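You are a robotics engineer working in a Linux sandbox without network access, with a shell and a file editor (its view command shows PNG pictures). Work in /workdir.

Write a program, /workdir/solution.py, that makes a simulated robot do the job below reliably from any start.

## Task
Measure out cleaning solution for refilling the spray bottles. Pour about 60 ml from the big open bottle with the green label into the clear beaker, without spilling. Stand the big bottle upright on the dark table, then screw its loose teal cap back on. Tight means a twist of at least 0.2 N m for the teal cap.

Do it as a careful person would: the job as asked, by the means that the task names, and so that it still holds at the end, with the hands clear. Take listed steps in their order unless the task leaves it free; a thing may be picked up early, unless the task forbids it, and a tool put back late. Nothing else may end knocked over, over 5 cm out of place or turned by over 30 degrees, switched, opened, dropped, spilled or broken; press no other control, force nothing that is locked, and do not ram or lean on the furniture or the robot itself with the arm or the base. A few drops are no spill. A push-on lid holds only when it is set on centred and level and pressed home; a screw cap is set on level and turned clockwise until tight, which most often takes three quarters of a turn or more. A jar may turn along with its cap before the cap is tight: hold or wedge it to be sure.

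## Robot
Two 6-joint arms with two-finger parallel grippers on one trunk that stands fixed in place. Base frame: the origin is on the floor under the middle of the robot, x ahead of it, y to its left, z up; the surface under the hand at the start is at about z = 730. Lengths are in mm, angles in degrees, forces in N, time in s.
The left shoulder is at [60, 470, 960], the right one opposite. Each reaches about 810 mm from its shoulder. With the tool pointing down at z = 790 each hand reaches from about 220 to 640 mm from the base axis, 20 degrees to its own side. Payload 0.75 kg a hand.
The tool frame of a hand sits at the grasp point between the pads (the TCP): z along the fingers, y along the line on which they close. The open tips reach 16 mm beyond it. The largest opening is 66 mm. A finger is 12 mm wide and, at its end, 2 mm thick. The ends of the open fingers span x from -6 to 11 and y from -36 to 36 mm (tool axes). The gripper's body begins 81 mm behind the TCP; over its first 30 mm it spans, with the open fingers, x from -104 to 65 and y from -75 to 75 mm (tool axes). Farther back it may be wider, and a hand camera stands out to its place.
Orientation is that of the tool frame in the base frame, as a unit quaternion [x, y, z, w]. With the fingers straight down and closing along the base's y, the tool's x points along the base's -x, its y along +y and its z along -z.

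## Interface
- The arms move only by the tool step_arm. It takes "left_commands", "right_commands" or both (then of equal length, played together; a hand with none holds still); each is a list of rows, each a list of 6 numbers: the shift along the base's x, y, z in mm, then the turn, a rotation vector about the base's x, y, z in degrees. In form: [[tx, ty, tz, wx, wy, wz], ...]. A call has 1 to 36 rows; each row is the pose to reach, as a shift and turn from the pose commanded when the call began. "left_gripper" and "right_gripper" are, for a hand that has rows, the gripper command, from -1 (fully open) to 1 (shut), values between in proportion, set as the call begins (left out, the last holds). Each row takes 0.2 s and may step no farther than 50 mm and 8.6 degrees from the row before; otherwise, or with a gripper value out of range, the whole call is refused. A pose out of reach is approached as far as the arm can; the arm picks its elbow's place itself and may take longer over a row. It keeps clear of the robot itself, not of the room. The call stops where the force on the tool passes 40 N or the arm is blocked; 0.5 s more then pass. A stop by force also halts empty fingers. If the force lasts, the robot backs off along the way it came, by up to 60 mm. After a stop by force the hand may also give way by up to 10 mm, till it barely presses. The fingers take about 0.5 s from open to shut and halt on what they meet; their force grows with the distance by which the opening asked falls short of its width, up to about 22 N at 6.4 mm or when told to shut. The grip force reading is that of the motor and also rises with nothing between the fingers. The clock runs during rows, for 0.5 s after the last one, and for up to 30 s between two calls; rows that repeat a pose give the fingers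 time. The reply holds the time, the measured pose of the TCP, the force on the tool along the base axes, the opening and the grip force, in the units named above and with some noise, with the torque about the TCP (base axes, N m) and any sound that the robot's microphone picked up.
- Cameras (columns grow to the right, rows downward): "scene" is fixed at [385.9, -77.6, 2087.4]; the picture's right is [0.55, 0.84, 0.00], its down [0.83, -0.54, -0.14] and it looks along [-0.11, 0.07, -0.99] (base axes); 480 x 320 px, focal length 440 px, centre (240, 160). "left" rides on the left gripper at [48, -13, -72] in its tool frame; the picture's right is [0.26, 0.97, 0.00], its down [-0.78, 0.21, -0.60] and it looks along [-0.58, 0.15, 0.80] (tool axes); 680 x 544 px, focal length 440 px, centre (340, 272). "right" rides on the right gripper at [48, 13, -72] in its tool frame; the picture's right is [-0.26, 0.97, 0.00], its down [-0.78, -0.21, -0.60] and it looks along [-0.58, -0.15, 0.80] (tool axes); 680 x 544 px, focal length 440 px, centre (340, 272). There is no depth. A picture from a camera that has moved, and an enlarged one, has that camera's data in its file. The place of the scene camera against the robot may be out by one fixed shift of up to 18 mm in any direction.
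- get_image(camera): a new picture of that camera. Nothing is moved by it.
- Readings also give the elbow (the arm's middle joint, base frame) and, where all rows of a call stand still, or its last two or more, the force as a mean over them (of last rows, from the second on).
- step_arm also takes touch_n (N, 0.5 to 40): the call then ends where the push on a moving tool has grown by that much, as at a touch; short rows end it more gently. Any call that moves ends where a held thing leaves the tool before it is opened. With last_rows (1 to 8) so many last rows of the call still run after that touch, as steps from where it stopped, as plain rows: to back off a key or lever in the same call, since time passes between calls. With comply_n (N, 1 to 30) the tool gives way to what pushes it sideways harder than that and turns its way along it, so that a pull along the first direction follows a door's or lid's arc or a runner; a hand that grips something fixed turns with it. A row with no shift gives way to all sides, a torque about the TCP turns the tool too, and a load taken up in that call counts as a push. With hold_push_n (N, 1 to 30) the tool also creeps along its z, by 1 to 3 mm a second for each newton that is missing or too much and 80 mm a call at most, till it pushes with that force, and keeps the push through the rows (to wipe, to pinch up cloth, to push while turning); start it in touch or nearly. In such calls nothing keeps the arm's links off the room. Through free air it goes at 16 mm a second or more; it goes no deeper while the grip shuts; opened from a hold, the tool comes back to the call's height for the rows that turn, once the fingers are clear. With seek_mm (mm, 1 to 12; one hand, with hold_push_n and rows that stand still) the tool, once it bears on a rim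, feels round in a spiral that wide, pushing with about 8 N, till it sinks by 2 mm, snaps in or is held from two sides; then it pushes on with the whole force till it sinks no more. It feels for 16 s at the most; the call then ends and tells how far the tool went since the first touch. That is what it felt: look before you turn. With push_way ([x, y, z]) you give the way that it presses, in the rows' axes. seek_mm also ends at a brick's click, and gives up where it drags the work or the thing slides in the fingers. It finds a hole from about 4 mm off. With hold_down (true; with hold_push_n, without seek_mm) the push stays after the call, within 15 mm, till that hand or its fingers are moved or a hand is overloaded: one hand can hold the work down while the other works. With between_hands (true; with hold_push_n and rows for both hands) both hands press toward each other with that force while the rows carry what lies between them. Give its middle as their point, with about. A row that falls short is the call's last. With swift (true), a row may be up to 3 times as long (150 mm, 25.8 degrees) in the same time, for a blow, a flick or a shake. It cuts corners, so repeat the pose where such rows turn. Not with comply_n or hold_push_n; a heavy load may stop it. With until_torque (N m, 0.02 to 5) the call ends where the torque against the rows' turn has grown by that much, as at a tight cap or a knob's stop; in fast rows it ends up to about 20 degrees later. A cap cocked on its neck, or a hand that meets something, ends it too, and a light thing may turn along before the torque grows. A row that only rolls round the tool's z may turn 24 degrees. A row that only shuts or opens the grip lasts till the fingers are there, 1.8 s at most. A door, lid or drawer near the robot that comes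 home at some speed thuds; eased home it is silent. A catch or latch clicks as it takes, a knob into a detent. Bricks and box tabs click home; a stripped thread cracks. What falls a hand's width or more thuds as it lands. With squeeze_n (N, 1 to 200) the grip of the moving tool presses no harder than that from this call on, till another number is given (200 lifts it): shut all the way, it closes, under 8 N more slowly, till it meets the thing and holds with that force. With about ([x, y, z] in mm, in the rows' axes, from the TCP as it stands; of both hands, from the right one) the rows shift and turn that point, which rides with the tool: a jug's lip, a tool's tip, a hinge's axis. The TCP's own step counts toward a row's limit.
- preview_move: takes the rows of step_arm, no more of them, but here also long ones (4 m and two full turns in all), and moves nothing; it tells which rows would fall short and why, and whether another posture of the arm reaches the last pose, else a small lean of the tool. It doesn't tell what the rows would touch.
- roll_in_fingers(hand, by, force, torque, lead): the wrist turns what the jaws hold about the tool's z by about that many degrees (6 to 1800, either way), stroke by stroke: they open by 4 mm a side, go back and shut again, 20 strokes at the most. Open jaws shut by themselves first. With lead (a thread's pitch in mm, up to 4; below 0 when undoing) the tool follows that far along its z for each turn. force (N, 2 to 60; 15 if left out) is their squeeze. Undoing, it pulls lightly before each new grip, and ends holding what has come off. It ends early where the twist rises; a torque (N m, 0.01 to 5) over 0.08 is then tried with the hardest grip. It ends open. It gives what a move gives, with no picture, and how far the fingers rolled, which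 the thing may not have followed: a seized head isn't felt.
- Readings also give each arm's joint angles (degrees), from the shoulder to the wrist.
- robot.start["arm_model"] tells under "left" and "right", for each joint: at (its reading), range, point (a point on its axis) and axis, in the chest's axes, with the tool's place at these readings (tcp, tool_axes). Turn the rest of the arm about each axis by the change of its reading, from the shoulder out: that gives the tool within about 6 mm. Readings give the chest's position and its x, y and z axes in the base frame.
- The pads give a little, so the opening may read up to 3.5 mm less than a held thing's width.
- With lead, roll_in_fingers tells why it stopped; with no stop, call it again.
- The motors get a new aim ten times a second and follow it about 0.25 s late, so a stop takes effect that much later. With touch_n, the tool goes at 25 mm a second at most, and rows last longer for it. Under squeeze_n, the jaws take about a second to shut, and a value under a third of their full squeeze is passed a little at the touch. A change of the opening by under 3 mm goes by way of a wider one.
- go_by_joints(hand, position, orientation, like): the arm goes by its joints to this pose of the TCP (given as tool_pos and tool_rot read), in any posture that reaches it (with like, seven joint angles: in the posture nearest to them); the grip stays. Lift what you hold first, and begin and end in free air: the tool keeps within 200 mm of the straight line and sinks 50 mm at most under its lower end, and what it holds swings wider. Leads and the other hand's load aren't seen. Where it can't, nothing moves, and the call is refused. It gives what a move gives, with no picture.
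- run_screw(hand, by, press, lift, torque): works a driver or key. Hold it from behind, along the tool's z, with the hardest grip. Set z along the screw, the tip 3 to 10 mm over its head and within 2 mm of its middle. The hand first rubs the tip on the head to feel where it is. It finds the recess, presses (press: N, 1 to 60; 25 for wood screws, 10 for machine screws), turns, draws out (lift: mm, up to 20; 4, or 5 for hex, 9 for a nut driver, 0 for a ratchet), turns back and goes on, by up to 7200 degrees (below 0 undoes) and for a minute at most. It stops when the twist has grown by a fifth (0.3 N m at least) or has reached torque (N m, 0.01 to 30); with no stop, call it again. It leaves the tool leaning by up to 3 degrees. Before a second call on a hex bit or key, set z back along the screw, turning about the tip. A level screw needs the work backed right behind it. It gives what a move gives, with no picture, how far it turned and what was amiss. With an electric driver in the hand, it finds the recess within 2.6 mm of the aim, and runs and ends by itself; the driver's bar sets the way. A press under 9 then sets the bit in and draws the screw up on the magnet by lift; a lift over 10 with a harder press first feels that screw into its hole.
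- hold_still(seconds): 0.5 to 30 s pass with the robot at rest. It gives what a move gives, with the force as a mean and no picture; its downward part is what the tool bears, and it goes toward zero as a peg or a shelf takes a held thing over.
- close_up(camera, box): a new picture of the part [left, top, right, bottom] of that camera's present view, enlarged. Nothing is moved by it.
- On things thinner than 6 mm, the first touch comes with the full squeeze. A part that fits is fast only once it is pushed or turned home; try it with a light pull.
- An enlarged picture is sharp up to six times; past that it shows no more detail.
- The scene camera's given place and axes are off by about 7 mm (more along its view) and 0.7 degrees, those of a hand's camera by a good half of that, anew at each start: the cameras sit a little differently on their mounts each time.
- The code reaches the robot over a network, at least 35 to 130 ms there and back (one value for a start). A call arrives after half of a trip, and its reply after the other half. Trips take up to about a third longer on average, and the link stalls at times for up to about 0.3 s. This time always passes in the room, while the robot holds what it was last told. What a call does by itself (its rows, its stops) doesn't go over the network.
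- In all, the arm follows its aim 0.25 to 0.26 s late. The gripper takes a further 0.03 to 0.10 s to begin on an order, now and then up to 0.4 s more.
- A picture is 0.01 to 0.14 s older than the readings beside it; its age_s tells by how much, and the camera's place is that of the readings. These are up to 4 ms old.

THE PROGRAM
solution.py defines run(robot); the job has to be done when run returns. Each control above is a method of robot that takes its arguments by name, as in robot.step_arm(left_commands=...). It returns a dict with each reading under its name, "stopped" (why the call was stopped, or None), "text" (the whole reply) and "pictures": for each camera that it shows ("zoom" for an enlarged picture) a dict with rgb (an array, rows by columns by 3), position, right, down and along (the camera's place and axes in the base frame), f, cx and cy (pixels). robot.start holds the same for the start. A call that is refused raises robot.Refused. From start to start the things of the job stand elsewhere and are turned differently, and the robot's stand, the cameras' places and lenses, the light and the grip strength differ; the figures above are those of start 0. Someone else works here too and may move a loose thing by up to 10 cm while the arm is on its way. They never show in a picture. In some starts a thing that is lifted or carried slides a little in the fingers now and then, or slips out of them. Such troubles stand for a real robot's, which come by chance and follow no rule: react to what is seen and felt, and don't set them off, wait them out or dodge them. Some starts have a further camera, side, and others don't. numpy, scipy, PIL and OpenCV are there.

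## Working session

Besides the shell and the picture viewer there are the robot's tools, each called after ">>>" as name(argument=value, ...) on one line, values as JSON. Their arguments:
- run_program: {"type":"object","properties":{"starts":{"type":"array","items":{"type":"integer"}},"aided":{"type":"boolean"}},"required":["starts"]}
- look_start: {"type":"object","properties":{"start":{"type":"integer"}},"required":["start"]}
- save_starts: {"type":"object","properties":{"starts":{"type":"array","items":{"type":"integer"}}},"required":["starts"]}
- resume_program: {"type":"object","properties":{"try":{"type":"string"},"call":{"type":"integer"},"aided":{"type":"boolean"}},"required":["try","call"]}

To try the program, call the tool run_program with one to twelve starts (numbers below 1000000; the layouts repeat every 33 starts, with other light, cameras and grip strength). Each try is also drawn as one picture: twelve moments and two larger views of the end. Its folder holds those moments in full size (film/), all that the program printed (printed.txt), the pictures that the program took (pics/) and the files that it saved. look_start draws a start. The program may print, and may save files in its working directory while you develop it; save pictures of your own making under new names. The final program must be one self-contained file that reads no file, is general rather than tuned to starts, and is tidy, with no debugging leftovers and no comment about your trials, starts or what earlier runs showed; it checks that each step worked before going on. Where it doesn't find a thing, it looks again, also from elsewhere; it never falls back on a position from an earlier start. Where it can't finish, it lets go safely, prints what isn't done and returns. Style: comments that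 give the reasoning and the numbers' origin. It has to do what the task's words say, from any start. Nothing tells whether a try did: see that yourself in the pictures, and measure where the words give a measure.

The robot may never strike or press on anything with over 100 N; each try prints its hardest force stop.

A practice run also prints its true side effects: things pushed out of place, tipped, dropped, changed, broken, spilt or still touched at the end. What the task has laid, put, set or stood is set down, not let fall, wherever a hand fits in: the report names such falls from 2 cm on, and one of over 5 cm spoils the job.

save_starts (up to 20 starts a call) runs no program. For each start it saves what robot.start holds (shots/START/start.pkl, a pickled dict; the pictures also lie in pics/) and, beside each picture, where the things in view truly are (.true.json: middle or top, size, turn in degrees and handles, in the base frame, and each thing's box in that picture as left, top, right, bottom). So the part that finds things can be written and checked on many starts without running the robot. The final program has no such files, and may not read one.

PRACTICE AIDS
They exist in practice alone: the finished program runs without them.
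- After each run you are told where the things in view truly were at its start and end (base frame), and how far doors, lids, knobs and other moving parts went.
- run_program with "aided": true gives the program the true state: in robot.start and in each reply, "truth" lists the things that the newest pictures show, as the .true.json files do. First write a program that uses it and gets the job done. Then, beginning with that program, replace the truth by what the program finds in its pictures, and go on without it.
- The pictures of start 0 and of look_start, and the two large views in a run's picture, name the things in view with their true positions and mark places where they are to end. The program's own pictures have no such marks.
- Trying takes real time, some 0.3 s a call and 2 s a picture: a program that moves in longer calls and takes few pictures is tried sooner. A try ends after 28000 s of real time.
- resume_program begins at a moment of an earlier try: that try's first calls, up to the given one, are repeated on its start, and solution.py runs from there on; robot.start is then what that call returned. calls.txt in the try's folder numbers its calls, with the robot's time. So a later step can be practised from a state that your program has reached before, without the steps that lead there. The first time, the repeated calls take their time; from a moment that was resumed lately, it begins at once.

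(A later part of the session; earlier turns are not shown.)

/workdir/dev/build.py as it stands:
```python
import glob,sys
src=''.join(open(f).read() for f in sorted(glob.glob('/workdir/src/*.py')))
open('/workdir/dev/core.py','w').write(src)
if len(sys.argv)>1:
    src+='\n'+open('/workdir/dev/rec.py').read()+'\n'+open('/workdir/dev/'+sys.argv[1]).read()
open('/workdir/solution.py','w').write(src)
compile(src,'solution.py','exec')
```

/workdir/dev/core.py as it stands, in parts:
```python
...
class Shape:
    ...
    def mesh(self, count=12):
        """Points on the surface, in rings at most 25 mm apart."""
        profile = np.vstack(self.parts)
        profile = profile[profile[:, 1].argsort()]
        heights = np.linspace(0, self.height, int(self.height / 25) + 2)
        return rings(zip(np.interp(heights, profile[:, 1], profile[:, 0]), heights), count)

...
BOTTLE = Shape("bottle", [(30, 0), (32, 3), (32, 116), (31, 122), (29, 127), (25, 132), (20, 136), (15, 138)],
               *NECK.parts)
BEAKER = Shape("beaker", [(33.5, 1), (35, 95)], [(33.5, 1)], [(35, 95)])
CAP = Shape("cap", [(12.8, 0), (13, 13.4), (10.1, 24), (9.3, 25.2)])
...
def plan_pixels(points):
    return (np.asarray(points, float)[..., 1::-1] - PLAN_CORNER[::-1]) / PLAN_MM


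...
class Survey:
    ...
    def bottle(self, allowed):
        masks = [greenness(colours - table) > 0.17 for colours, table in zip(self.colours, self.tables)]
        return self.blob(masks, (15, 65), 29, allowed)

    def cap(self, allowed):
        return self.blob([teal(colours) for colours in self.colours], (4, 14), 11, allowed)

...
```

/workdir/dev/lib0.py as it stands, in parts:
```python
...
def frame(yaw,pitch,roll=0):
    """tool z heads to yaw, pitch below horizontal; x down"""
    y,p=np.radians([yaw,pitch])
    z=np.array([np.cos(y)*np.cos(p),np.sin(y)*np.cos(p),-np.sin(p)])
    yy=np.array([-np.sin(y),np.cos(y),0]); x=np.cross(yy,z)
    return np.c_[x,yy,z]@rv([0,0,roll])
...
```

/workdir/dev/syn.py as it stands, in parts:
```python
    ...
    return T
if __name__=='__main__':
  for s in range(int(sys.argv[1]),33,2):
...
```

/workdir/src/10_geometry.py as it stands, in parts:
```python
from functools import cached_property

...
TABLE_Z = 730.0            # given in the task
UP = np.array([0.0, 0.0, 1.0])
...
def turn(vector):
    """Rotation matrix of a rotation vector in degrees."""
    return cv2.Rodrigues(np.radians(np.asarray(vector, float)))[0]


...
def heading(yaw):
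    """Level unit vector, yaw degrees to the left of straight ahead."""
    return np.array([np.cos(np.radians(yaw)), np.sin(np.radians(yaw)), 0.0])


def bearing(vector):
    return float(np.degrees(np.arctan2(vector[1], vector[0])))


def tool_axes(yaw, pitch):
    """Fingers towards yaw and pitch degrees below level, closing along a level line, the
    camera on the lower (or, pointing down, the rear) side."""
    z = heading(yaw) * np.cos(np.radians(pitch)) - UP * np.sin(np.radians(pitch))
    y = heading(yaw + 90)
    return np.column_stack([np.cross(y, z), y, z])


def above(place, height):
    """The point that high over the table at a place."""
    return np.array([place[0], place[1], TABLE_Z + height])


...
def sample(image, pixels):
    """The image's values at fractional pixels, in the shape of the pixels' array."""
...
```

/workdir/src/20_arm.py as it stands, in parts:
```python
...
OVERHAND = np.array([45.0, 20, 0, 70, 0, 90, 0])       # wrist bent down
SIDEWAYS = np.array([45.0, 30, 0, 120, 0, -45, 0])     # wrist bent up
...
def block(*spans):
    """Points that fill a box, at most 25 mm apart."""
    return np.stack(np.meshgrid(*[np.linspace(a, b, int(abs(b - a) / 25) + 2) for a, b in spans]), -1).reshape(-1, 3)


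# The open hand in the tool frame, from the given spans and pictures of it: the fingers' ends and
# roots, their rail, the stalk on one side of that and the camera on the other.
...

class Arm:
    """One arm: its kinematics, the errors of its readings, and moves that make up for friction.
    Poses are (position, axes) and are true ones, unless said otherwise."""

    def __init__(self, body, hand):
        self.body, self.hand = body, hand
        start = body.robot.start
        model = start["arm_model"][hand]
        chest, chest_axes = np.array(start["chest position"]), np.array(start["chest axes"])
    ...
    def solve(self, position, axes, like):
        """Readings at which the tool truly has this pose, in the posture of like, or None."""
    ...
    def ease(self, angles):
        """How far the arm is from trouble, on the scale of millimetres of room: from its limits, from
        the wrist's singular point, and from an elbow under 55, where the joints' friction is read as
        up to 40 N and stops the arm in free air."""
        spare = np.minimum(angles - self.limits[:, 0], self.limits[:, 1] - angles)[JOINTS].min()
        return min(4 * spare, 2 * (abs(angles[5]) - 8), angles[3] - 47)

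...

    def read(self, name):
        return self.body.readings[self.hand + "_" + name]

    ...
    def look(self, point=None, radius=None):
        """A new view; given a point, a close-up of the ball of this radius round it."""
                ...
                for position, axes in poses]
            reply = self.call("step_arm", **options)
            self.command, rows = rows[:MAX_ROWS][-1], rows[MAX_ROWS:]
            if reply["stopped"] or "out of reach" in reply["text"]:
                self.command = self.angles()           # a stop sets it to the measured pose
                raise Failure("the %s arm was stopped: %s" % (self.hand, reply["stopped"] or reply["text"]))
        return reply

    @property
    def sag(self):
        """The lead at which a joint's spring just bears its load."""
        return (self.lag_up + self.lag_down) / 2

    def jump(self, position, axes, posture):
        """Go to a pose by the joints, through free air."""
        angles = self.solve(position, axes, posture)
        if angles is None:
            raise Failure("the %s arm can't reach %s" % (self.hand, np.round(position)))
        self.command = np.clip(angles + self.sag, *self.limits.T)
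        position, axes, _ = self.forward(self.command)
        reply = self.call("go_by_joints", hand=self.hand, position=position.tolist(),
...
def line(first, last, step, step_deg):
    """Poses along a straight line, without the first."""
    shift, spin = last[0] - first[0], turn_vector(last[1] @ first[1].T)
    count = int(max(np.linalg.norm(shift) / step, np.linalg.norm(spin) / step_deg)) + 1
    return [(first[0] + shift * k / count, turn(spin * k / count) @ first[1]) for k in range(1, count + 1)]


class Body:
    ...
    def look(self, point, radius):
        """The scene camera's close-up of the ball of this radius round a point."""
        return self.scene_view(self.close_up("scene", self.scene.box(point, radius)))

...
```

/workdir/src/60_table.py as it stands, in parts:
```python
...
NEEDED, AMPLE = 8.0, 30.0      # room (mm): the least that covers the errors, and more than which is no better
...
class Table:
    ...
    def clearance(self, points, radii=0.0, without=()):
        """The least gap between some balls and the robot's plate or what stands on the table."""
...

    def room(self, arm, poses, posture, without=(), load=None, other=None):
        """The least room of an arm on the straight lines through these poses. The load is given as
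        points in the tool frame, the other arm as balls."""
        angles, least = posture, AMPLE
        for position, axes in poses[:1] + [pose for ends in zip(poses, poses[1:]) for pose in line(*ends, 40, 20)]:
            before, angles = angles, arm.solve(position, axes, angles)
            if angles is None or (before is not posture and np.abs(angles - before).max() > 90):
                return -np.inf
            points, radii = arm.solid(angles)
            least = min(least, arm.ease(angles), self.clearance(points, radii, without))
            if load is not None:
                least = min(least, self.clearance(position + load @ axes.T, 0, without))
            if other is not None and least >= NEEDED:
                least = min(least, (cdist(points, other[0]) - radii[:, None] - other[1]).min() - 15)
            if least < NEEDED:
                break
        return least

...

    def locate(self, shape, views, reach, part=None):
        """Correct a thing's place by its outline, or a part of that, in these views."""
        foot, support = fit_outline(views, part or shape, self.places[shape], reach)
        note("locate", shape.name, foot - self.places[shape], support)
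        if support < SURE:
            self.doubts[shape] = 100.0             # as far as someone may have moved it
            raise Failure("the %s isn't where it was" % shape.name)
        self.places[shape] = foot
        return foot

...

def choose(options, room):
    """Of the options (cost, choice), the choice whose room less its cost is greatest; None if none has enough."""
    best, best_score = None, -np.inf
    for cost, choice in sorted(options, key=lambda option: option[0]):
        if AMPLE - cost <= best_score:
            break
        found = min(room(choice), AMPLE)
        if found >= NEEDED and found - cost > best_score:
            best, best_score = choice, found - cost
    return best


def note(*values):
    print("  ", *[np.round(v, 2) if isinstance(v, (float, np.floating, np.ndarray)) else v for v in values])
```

```bash
cd /workdir && python3 - <<'EOF'
p='src/60_table.py'; s=open(p).read()
a=s.index('    def room(self'); b=s.index('    def locate(')
s=s[:a]+'''    def rooms(self, arm, poses, posture, without=(), load=None, other=None):
        """The room of an arm, step by step on the straight lines through these poses. The load is
        given as points in the tool frame, the other arm as balls."""
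        angles = posture
        for position, axes in poses[:1] + [pose for ends in zip(poses, poses[1:]) for pose in line(*ends, 40, 20)]:
            before, angles = angles, arm.solve(position, axes, angles)
            if angles is None or (before is not posture and np.abs(angles - before).max() > 90):
                yield -np.inf
                return
            points, radii = arm.solid(angles)
            yield min(arm.ease(angles), self.clearance(points, radii, without))
            yield 2.5 * (points[len(FINGER_ENDS):, 2].min() - TABLE_Z)       # heights are known best
            if load is not None:
                yield self.clearance(position + load @ axes.T, 0, without)
            if other is not None:
                yield (cdist(points, other[0]) - radii[:, None] - other[1]).min() - 15       # both may be off

    def standing_room(self, shape):
        """The room round a thing at its place, from the table's edge too."""
        edge = sample(self.to_edge, plan_pixels(self.places[shape])[None])[0] - shape.radius
        return min(edge, self.clearance(self.places[shape] + shape.mesh(), 0, [shape]))

    def imagine(self, shape, place):
        """The table as it would be with this thing at that place."""
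        table = copy(self)
        table.places = {**self.places, shape: place}
        return table

'''+s[b:]
a=s.index('def choose('); b=s.index('def note(')
s=s[:a]+'''def choose(options, rooms):
    """Of the options (cost, choice), the choice whose least room less its cost is greatest, and that
    room; no choice if none has the room needed."""
    best, best_room, best_score = None, -np.inf, -np.inf
    for cost, choice in sorted(options, key=lambda option: option[0]):
        least, needed = AMPLE, max(NEEDED, best_score + cost + 2)
        if least < needed:
            break
        for room in rooms(choice):
            least = min(least, room)
            if least < needed:
                break
        else:
            best, best_room, best_score = choice, least, least - cost
    return best, best_room


'''+s[b:]
open(p,'w').write(s)
p='src/20_arm.py'; s=open(p).read()
a=s.index('# The open hand in'); b=s.index('class Arm')
s=s[:a]+'''# The open hand in the tool frame, from the given spans and pictures of it: the fingers' ends, their
# roots, their rail, the stalk on one side of that and the camera on the other.
FINGER_ENDS = np.vstack([block((-6, 11), (33 * side, 38 * side), (-8, 16)) for side in (-1, 1)])
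HAND = np.vstack([FINGER_ENDS] + [block((-33, 25), (38 * side, 60 * side), (-65, -42)) for side in (-1, 1)]
                 + [block((-40, 35), (-75, 75), (-111, -81)), block((-104, -60), (-28, 28), (-111, -81)),
                    block((25, 75), (-35, 35), (-105, -58))])


'''+s[b:]
s=s.replace('''    def read(self, name):''','''    @property
    def other(self):
        return next(arm for arm in self.body.arms.values() if arm is not self)

    def read(self, name):''')
open(p,'w').write(s)
p='src/10_geometry.py'; s=open(p).read()
s=s.replace("from functools import cached_property","from copy import copy\nfrom functools import cached_property")
open(p,'w').write(s)
EOF
cat > src/70_plans.py <<'EOF'
# ---------------------------------------------------------------- planning

CARRY_HEIGHT = 140.0           # of a carried thing's foot: over the spray bottles and the beaker
NECK_GAP = 50.0                # a held cap this far over the neck leaves the camera a view of it


class SideGrasp:
    """The bottle held by its body, the fingers nearly level. They come down on either side of it:
    their gap is 66 mm at the tips but 71 mm farther back, and the bottle is 64 mm wide."""

    shape, posture = BOTTLE, SIDEWAYS
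    # At this height and pitch the camera clears the table by 12 mm, and the stalk stays under a
    # hand that turns the cap.
    HEIGHT, PITCH = 78.0, 8.0
    DEPTH = 8.0                # the bottle's axis lies this far behind the TCP, mid-way along the pads
    # The looks on the way: distance back, height, and how far off the bottle may then be. The camera
    # looks upward, so it must be this low; the first look is from beyond where the bottle could be moved to.
    LOOKS = [(140, 172, 15), (60, 160, 6), (0, 145, 4)]

    def __init__(self, arm, yaw):
        self.arm, self.yaw, self.axes = arm, yaw, tool_axes(yaw, self.PITCH)

    def pose(self, foot, back=0.0, height=HEIGHT):
        return foot + height * UP + (self.DEPTH - back) * heading(self.yaw), self.axes

    def hover(self, foot):
        return self.pose(foot, self.LOOKS[0][0], 280)

    def rooms(self, table):
        foot = table.places[BOTTLE]
        for way in ([self.pose(foot), self.pose(foot, 0, 260)],
                    [self.hover(foot)] + [self.pose(foot, *look[:2]) for look in self.LOOKS]):
            yield from table.rooms(self.arm, way, SIDEWAYS, [BOTTLE])

    def solid(self, table):
        return self.arm.solid(self.arm.solve(*self.pose(table.places[BOTTLE]), SIDEWAYS))

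    @classmethod
    def options(cls, arm, foot):
        """Straight from the shoulder is best, since the wrist then needn't bend sideways."""
        return [(abs(off) / 4, cls(arm, bearing(foot - arm.shoulder) + off)) for off in range(-60, 61, 10)]

    @classmethod
    def plan(cls, table, arm):
        return choose(cls.options(arm, table.places[BOTTLE]), lambda grasp: grasp.rooms(table))


class Pinch:
    """The cap, or the bottle by its neck, held from above between the fingertips."""

    posture = OVERHAND
    POINT = np.array([1.0, 0, 10])                 # the middle of the pads' ends, in the tool frame
    HEIGHTS = {CAP: 11.0, BOTTLE: 149.0}           # the cap's ribbed skirt; the neck
    LOOKS = [(90, 12), (45, 5), (22, 3)]           # distance back, and how far off the thing may then be
    LEANS = (0, -12, 12, -24, 24, -36, 36)

    def __init__(self, arm, shape, axes):
        self.arm, self.shape, self.axes = arm, shape, axes

    def pose(self, foot, back=0.0):
        return foot + self.HEIGHTS[self.shape] * UP - self.axes @ (self.POINT + [0, 0, back]), self.axes

    def hover(self, foot):
        """With the tips well over the tallest thing, the bottle."""
        return self.pose(foot, max(110, (200 - self.HEIGHTS[self.shape]) / -self.axes[2, 2]))

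    def rooms(self, table, other=None):
        foot = table.places[self.shape]
        return table.rooms(self.arm, [self.pose(foot), self.hover(foot)], OVERHAND, [self.shape], other=other)

    @classmethod
    def plan(cls, table, arms, shape, leans=LEANS, other=None):
        """Upright is best. A finger on the cap's tab would lift its lid a little, the more so in screwing."""
        options = []
        for yaw in range(0, 360, 15):
            on_tab = np.cos(np.radians(yaw + 90 - table.tab)) ** 2 * (shape is CAP)
            options += [(abs(lean) / 3 + 12 * on_tab, cls(arm, shape, tool_axes(yaw, 90 - lean)))
                        for arm in arms for lean in leans if on_tab < 0.45 or len(leans) > 1]
        return choose(options, lambda pinch: pinch.rooms(table, other))


class Pour:
    """The bottle is held beside the beaker and rolled about the fingers' axis, which takes one joint only."""

    # At the usual 84 degrees of tilt, the mouth's middle is this high and this far short of the
    # beaker's: the bottle's shoulder then clears the rim by 14 mm, and the stream, which lands up to
    # 25 mm beyond the lip, has the same room as a dribble.
    TILT, HEIGHT, SHORT = 84.0, 139.0, 12.0

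    def __init__(self, grasp, sense):
        self.arm, self.axes, self.sense = grasp.arm, grasp.axes, sense
        self.foot = -grasp.pose(np.zeros(3))[0] @ grasp.axes       # the bottle, in the tool frame
        self.frame = grasp.axes.T

    def rolled(self, degrees):
        return self.axes @ turn([0, 0, self.sense * degrees])

    def position(self, beaker):
        axes = self.rolled(self.TILT)
        along = axes @ self.frame[:, 2]
        mouth = beaker + self.HEIGHT * UP - self.SHORT * heading(bearing(along))
        return mouth - BOTTLE.height * along - axes @ self.foot

    def load(self):
        return self.foot + BOTTLE.mesh() @ self.frame.T

    def rooms(self, table, start):
        """While tilting, and on the way from a pose with the bottle lifted."""
        position = self.position(table.places[BEAKER])
        tilting = [(position, self.rolled(95)), (position, self.axes)]
        yield from table.rooms(self.arm, tilting, SIDEWAYS, [BOTTLE, BEAKER], self.load())
        way = [(position, self.axes), (np.append(position[:2], start[0][2]), self.axes), start]
        yield from table.rooms(self.arm, way, SIDEWAYS, [BOTTLE, BEAKER])

    def solid(self, table):
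        """The arm and the bottle as balls, upright and tilted."""
        position, points, radii = self.position(table.places[BEAKER]), [], []
        for axes in (self.axes, self.rolled(45), self.rolled(90)):
            arm_points, arm_radii = self.arm.solid(self.arm.solve(position, axes, SIDEWAYS))
            points += [arm_points, position + self.load() @ axes.T]
            radii += [arm_radii, np.zeros(len(points[-1]))]
        return np.vstack(points), np.concatenate(radii)

    def watch(self, table):
        """A hover and a pose from which the other hand's camera sees the beaker from the side. It looks
        35 degrees higher than the fingers point, and should see the liquid from under 30 degrees."""
        arm, beaker, options = self.arm.other, table.places[BEAKER], []
        for off in range(-60, 61, 15):
            yaw = bearing(beaker - arm.shoulder) + off
            for back, height in ((290, 150), (230, 130), (350, 175), (420, 200), (290, 190)):
                position, axes = above(beaker, height) - back * heading(yaw), tool_axes(yaw, 50)
                options.append((abs(off) / 5 + abs(back - 290) / 15 + abs(height - 150) / 10,
                                [(above(position, 260), axes), (position, axes)]))
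        pourer = self.solid(table)

        def rooms(poses):
            sight = np.linspace(poses[1][0] + poses[1][1] @ arm.camera_place, above(beaker, 15), 20)[:-2]
            yield table.clearance(sight, 0, [BOTTLE, BEAKER])
            yield (cdist(sight, pourer[0]) - pourer[1]).min()
            yield from table.rooms(arm, poses, OVERHAND, [BOTTLE], other=pourer)

        return choose(options, rooms)

    @classmethod
    def plan(cls, table, arm, start):
        """Tilting towards the other arm is best: that looks into the beaker with the bottle behind it."""
        def rooms(pour):
            yield from pour.rooms(table, start)
            yield pour.watch(table)[1]

        return choose([(cost + 8 * (sense * arm.shoulder[1] < 0), cls(grasp, sense))
                       for cost, grasp in SideGrasp.options(arm, table.places[BEAKER]) for sense in (1, -1)], rooms)


def spots(x, y, reach):
    """Places on the table round an ideal one, each with its cost."""
    shifts = np.mgrid[-reach:reach + 1:25, -reach:reach + 1:25].reshape(2, -1).T
    return [(np.linalg.norm(shift) / 12, above(shift + [x, y], 0)) for shift in shifts if np.linalg.norm(shift) <= reach]


def capping_rooms(table, turner):
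    """For one hand to turn the cap on the bottle's neck, and the other to hold the bottle."""
    for gap in (NECK_GAP, -12):
        pose = Pinch(turner, CAP, tool_axes(0, 90)).pose(table.places[BOTTLE] + (BOTTLE.height + gap) * UP)
        yield from table.rooms(turner, [pose], OVERHAND, [BOTTLE, CAP])
    yield SideGrasp.plan(table, turner.other)[1]


def plan_bottle_spot(table, rooms):
    """Where to stand the bottle so that it can be capped, given the rooms for getting it there."""
    arms, options = list(table.body.arms.values()), []
    for turner in arms:
        # The turning hand has the shorter reach, and needs some 170 mm to fetch the cap with ease.
        fetching = np.linalg.norm(table.places[CAP] - turner.shoulder) / 20
        for cost, spot in spots(330, 70 * np.sign(turner.shoulder[1]), 175):
            crowding = max(0, 170 - np.linalg.norm(spot - table.places[CAP])) / 3
            options.append((cost + fetching + crowding, (table.imagine(BOTTLE, spot), turner)))

    def all_rooms(choice):
        then, turner = choice
        yield then.standing_room(BOTTLE) - 5
        yield from capping_rooms(then, turner)
        yield from rooms(then)
        yield Pinch.plan(then, arms, CAP)[1] + 10

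    choice, _ = choose(options, all_rooms)
    return choice and choice[0].places[BOTTLE]


EOF
python3 dev/build.py; python3 - <<'EOF'
p='/workdir/dev/syn.py'; s=open(p).read()
s=s.replace("<425","<443").replace("<595","<613")
s=s[:s.index("if __name__")]+'''def lean(p): return None if p is None else (p.arm.hand[0],round(bearing(p.axes[:,1])-90),round(np.degrees(np.arccos(-p.axes[2,2]))))
def off(g,p): return round((bearing(g.axes[:,2])-bearing(p-g.arm.shoulder)+180)%360-180)
def report(s,T):
    arms=list(T.body.arms.values()); B,K=T.places[BOTTLE],T.places[BEAKER]; t0=time.time(); o=f'{s}: '
    for a in arms:
        g,r=SideGrasp.plan(T,a)
        if g:
            p,r2=Pour.plan(T,a,g.pose(B+CARRY_HEIGHT*UP)); o+=f'{a.hand[0]} grasp {off(g,B),round(r)} pour {p and (off(p,K),p.sense,round(r2))} | '
    if 'grasp' not in o: o+=f'PINCH {lean(Pinch.plan(T,arms,BOTTLE)[0])} '
    o+='%.0fs '%(time.time()-t0); t0=time.time()
    spot=plan_bottle_spot(T,lambda t:[])
    if spot is None: o+='NO SPOT'
    else:
        T=T.imagine(BOTTLE,spot); a,r=choose([(0,a) for a in arms],lambda a:capping_rooms(T,a)); g=SideGrasp.plan(T,a.other)[0]
        p,r2=Pinch.plan(T,[a],CAP,[0],g.solid(T)); o+=f'spot {spot[:2]} turner {a.hand[0]} {off(g,spot),round(r)} '
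        o+=f'cap {lean(p),round(r2)}' if p else f'CAPRELOC {lean(Pinch.plan(T,arms,CAP)[0])}'
    print(o,'%.0fs'%(time.time()-t0),flush=True)
if __name__=='__main__':
  for s in range(int(sys.argv[1]),33,2): report(s,table(s))
'''
open(p,'w').write(s)
EOF
(python3 dev/syn.py 0 > /tmp/o0 2>&1 & python3 dev/syn.py 1 > /tmp/o1 2>&1; wait); cat /tmp/o0 /tmp/o1 | sort -n | tr -d "'"
```

```text
0: PINCH (r, 0, 0) 0s spot [355. -70.] turner r (-10, 20) cap ((r, 90, 0), 11) 9s
1: l grasp (0, 26) pour (0, 1, 30) | r grasp (10, 25) pour (-10, -1, 30) | 1s spot [355. -45.] turner r (-20, 12) cap ((r, -90, 0), 30) 2s
2: l grasp (20, 16) pour (0, 1, 30) | r grasp (0, 21) pour (0, -1, 26) | 1s spot [330. -45.] turner r (-10, 15) CAPRELOC (r, -15, 24) 13s
3: l grasp (40, 25) pour (60, 1, 30) | 2s spot [305. 120.] turner l (20, 30) CAPRELOC (r, 90, 24) 3s
4: l grasp (-40, 24) pour (0, 1, 30) | 0s spot [280. -20.] turner r (-30, 19) cap ((r, 90, 0), 9) 24s
5: l grasp (10, 21) pour (0, 1, 30) | r grasp (10, 30) pour (-10, -1, 19) | 1s spot [330. -95.] turner r (-20, 30) cap ((r, 90, 0), 30) 1s
6: r grasp (10, 12) pour (0, -1, 30) | 0s spot [ 380. -120.] turner r (0, 18) CAPRELOC (r, -210, 36) 24s
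7: l grasp (-10, 30) pour (0, 1, 26) | r grasp (10, 19) pour (-10, -1, 28) | 1s spot [280. -45.] turner r (-30, 27) cap ((r, -90, 0), 30) 2s
8: r grasp (-20, 18) pour (-20, -1, 12) | 1s spot [330.  95.] turner l (20, 30) CAPRELOC (r, 90, 12) 2s
9: r grasp (0, 27) pour (0, -1, 30) | 0s spot [330. -95.] turner r (-20, 30) cap ((r, -90, 0), 30) 1s
10: r grasp (30, 17) pour (0, -1, 30) | 0s spot [255.  -5.] turner l (40, 14) CAPRELOC (r, 90, 0) 11s
11: r grasp (0, 27) pour None | 1s spot [330. -95.] turner r (-20, 30) cap ((r, 90, 0), 30) 1s
12: l grasp (40, 9) pour (0, 1, 19) | r grasp (0, 27) pour (0, -1, 26) | 1s spot [280. -45.] turner r (-30, 27) cap ((r, -90, 0), 30) 1s
13: r grasp (10, 20) pour None | 1s spot [330. -95.] turner r (-20, 30) cap ((r, -90, 0), 22) 2s
14: l grasp (60, 8) pour (0, 1, 30) | r grasp (0, 15) pour (-10, -1, 11) | 1s spot [305.  95.] turner l (20, 30) CAPRELOC (r, 90, 12) 2s
15: l grasp (-10, 21) pour (-20, 1, 28) | r grasp (20, 15) pour None | 1s spot [305. 145.] turner l (20, 27) CAPRELOC (l, -225, 12) 2s
16: l grasp (0, 14) pour (0, 1, 23) | 1s spot [305. -70.] turner r (-20, 26) cap ((r, -90, 0), 30) 1s
17: l grasp (0, 29) pour (0, 1, 30) | r grasp (0, 25) pour None | 1s spot [280. -45.] turner r (-30, 27) cap ((r, -90, 0), 30) 1s
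18: r grasp (0, 27) pour (-10, -1, 25) | 1s spot [330. -95.] turner r (-20, 30) cap ((r, 90, 0), 30) 1s
19: l grasp (-10, 29) pour (10, 1, 12) | r grasp (10, 25) pour (0, -1, 30) | 1s spot [330. -70.] turner r (-20, 25) cap ((r, -75, 0), 30) 1s
20: r grasp (0, 27) pour (0, -1, 30) | 1s spot [305. -95.] turner r (-20, 30) cap ((r, -90, 0), 30) 1s
21: l grasp (-40, 29) pour (0, 1, 28) | r grasp (10, 25) pour (0, -1, 30) | 1s spot [355. -70.] turner r (-50, 20) cap ((r, -90, 0), 14) 10s
22: l grasp (-20, 30) pour (0, 1, 30) | r grasp (20, 27) pour (-10, -1, 22) | 1s spot [280. -70.] turner r (-30, 30) cap ((r, 90, 0), 30) 1s
23: l grasp (-10, 30) pour (10, 1, 30) | r grasp (10, 27) pour (-10, -1, 15) | 1s spot [330. -70.] turner r (-20, 25) cap ((r, -90, 0), 30) 1s
24: r grasp (-10, 10) pour (0, -1, 30) | 1s spot [330. -95.] turner r (-20, 30) cap ((r, 90, 0), 30) 1s
25: l grasp (0, 30) pour (0, 1, 29) | r grasp (0, 30) pour None | 1s spot [330. -95.] turner r (-20, 30) cap ((r, 90, 0), 9) 3s
26: r grasp (30, 27) pour (0, -1, 30) | 1s spot [ 280. -145.] turner r (-20, 20) cap ((r, 90, 0), 30) 7s
27: r grasp (-10, 27) pour (-10, -1, 29) | 1s spot [330. -70.] turner r (-20, 25) CAPRELOC (r, 60, 24) 7s
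28: r grasp (10, 27) pour (0, -1, 30) | 0s spot [280.  45.] turner l (30, 21) CAPRELOC (r, 90, 0) 5s
29: r grasp (0, 30) pour None | 1s spot [355. -45.] turner r (-10, 12) cap ((r, -90, 0), 30) 1s
30: l grasp (0, 29) pour (0, -1, 9) | r grasp (0, 18) pour None | 5s spot [330.  70.] turner l (20, 25) CAPRELOC (r, -105, 12) 3s
31: r grasp (-10, 16) pour (0, -1, 30) | 1s spot [280. -45.] turner r (-30, 27) cap ((r, -90, 0), 30) 2s
32: l grasp (-10, 30) pour (0, 1, 30) | r grasp (10, 12) pour (-10, -1, 16) | 1s spot [330. -70.] turner r (-20, 25) cap ((r, -90, 0), 30) 1s
```

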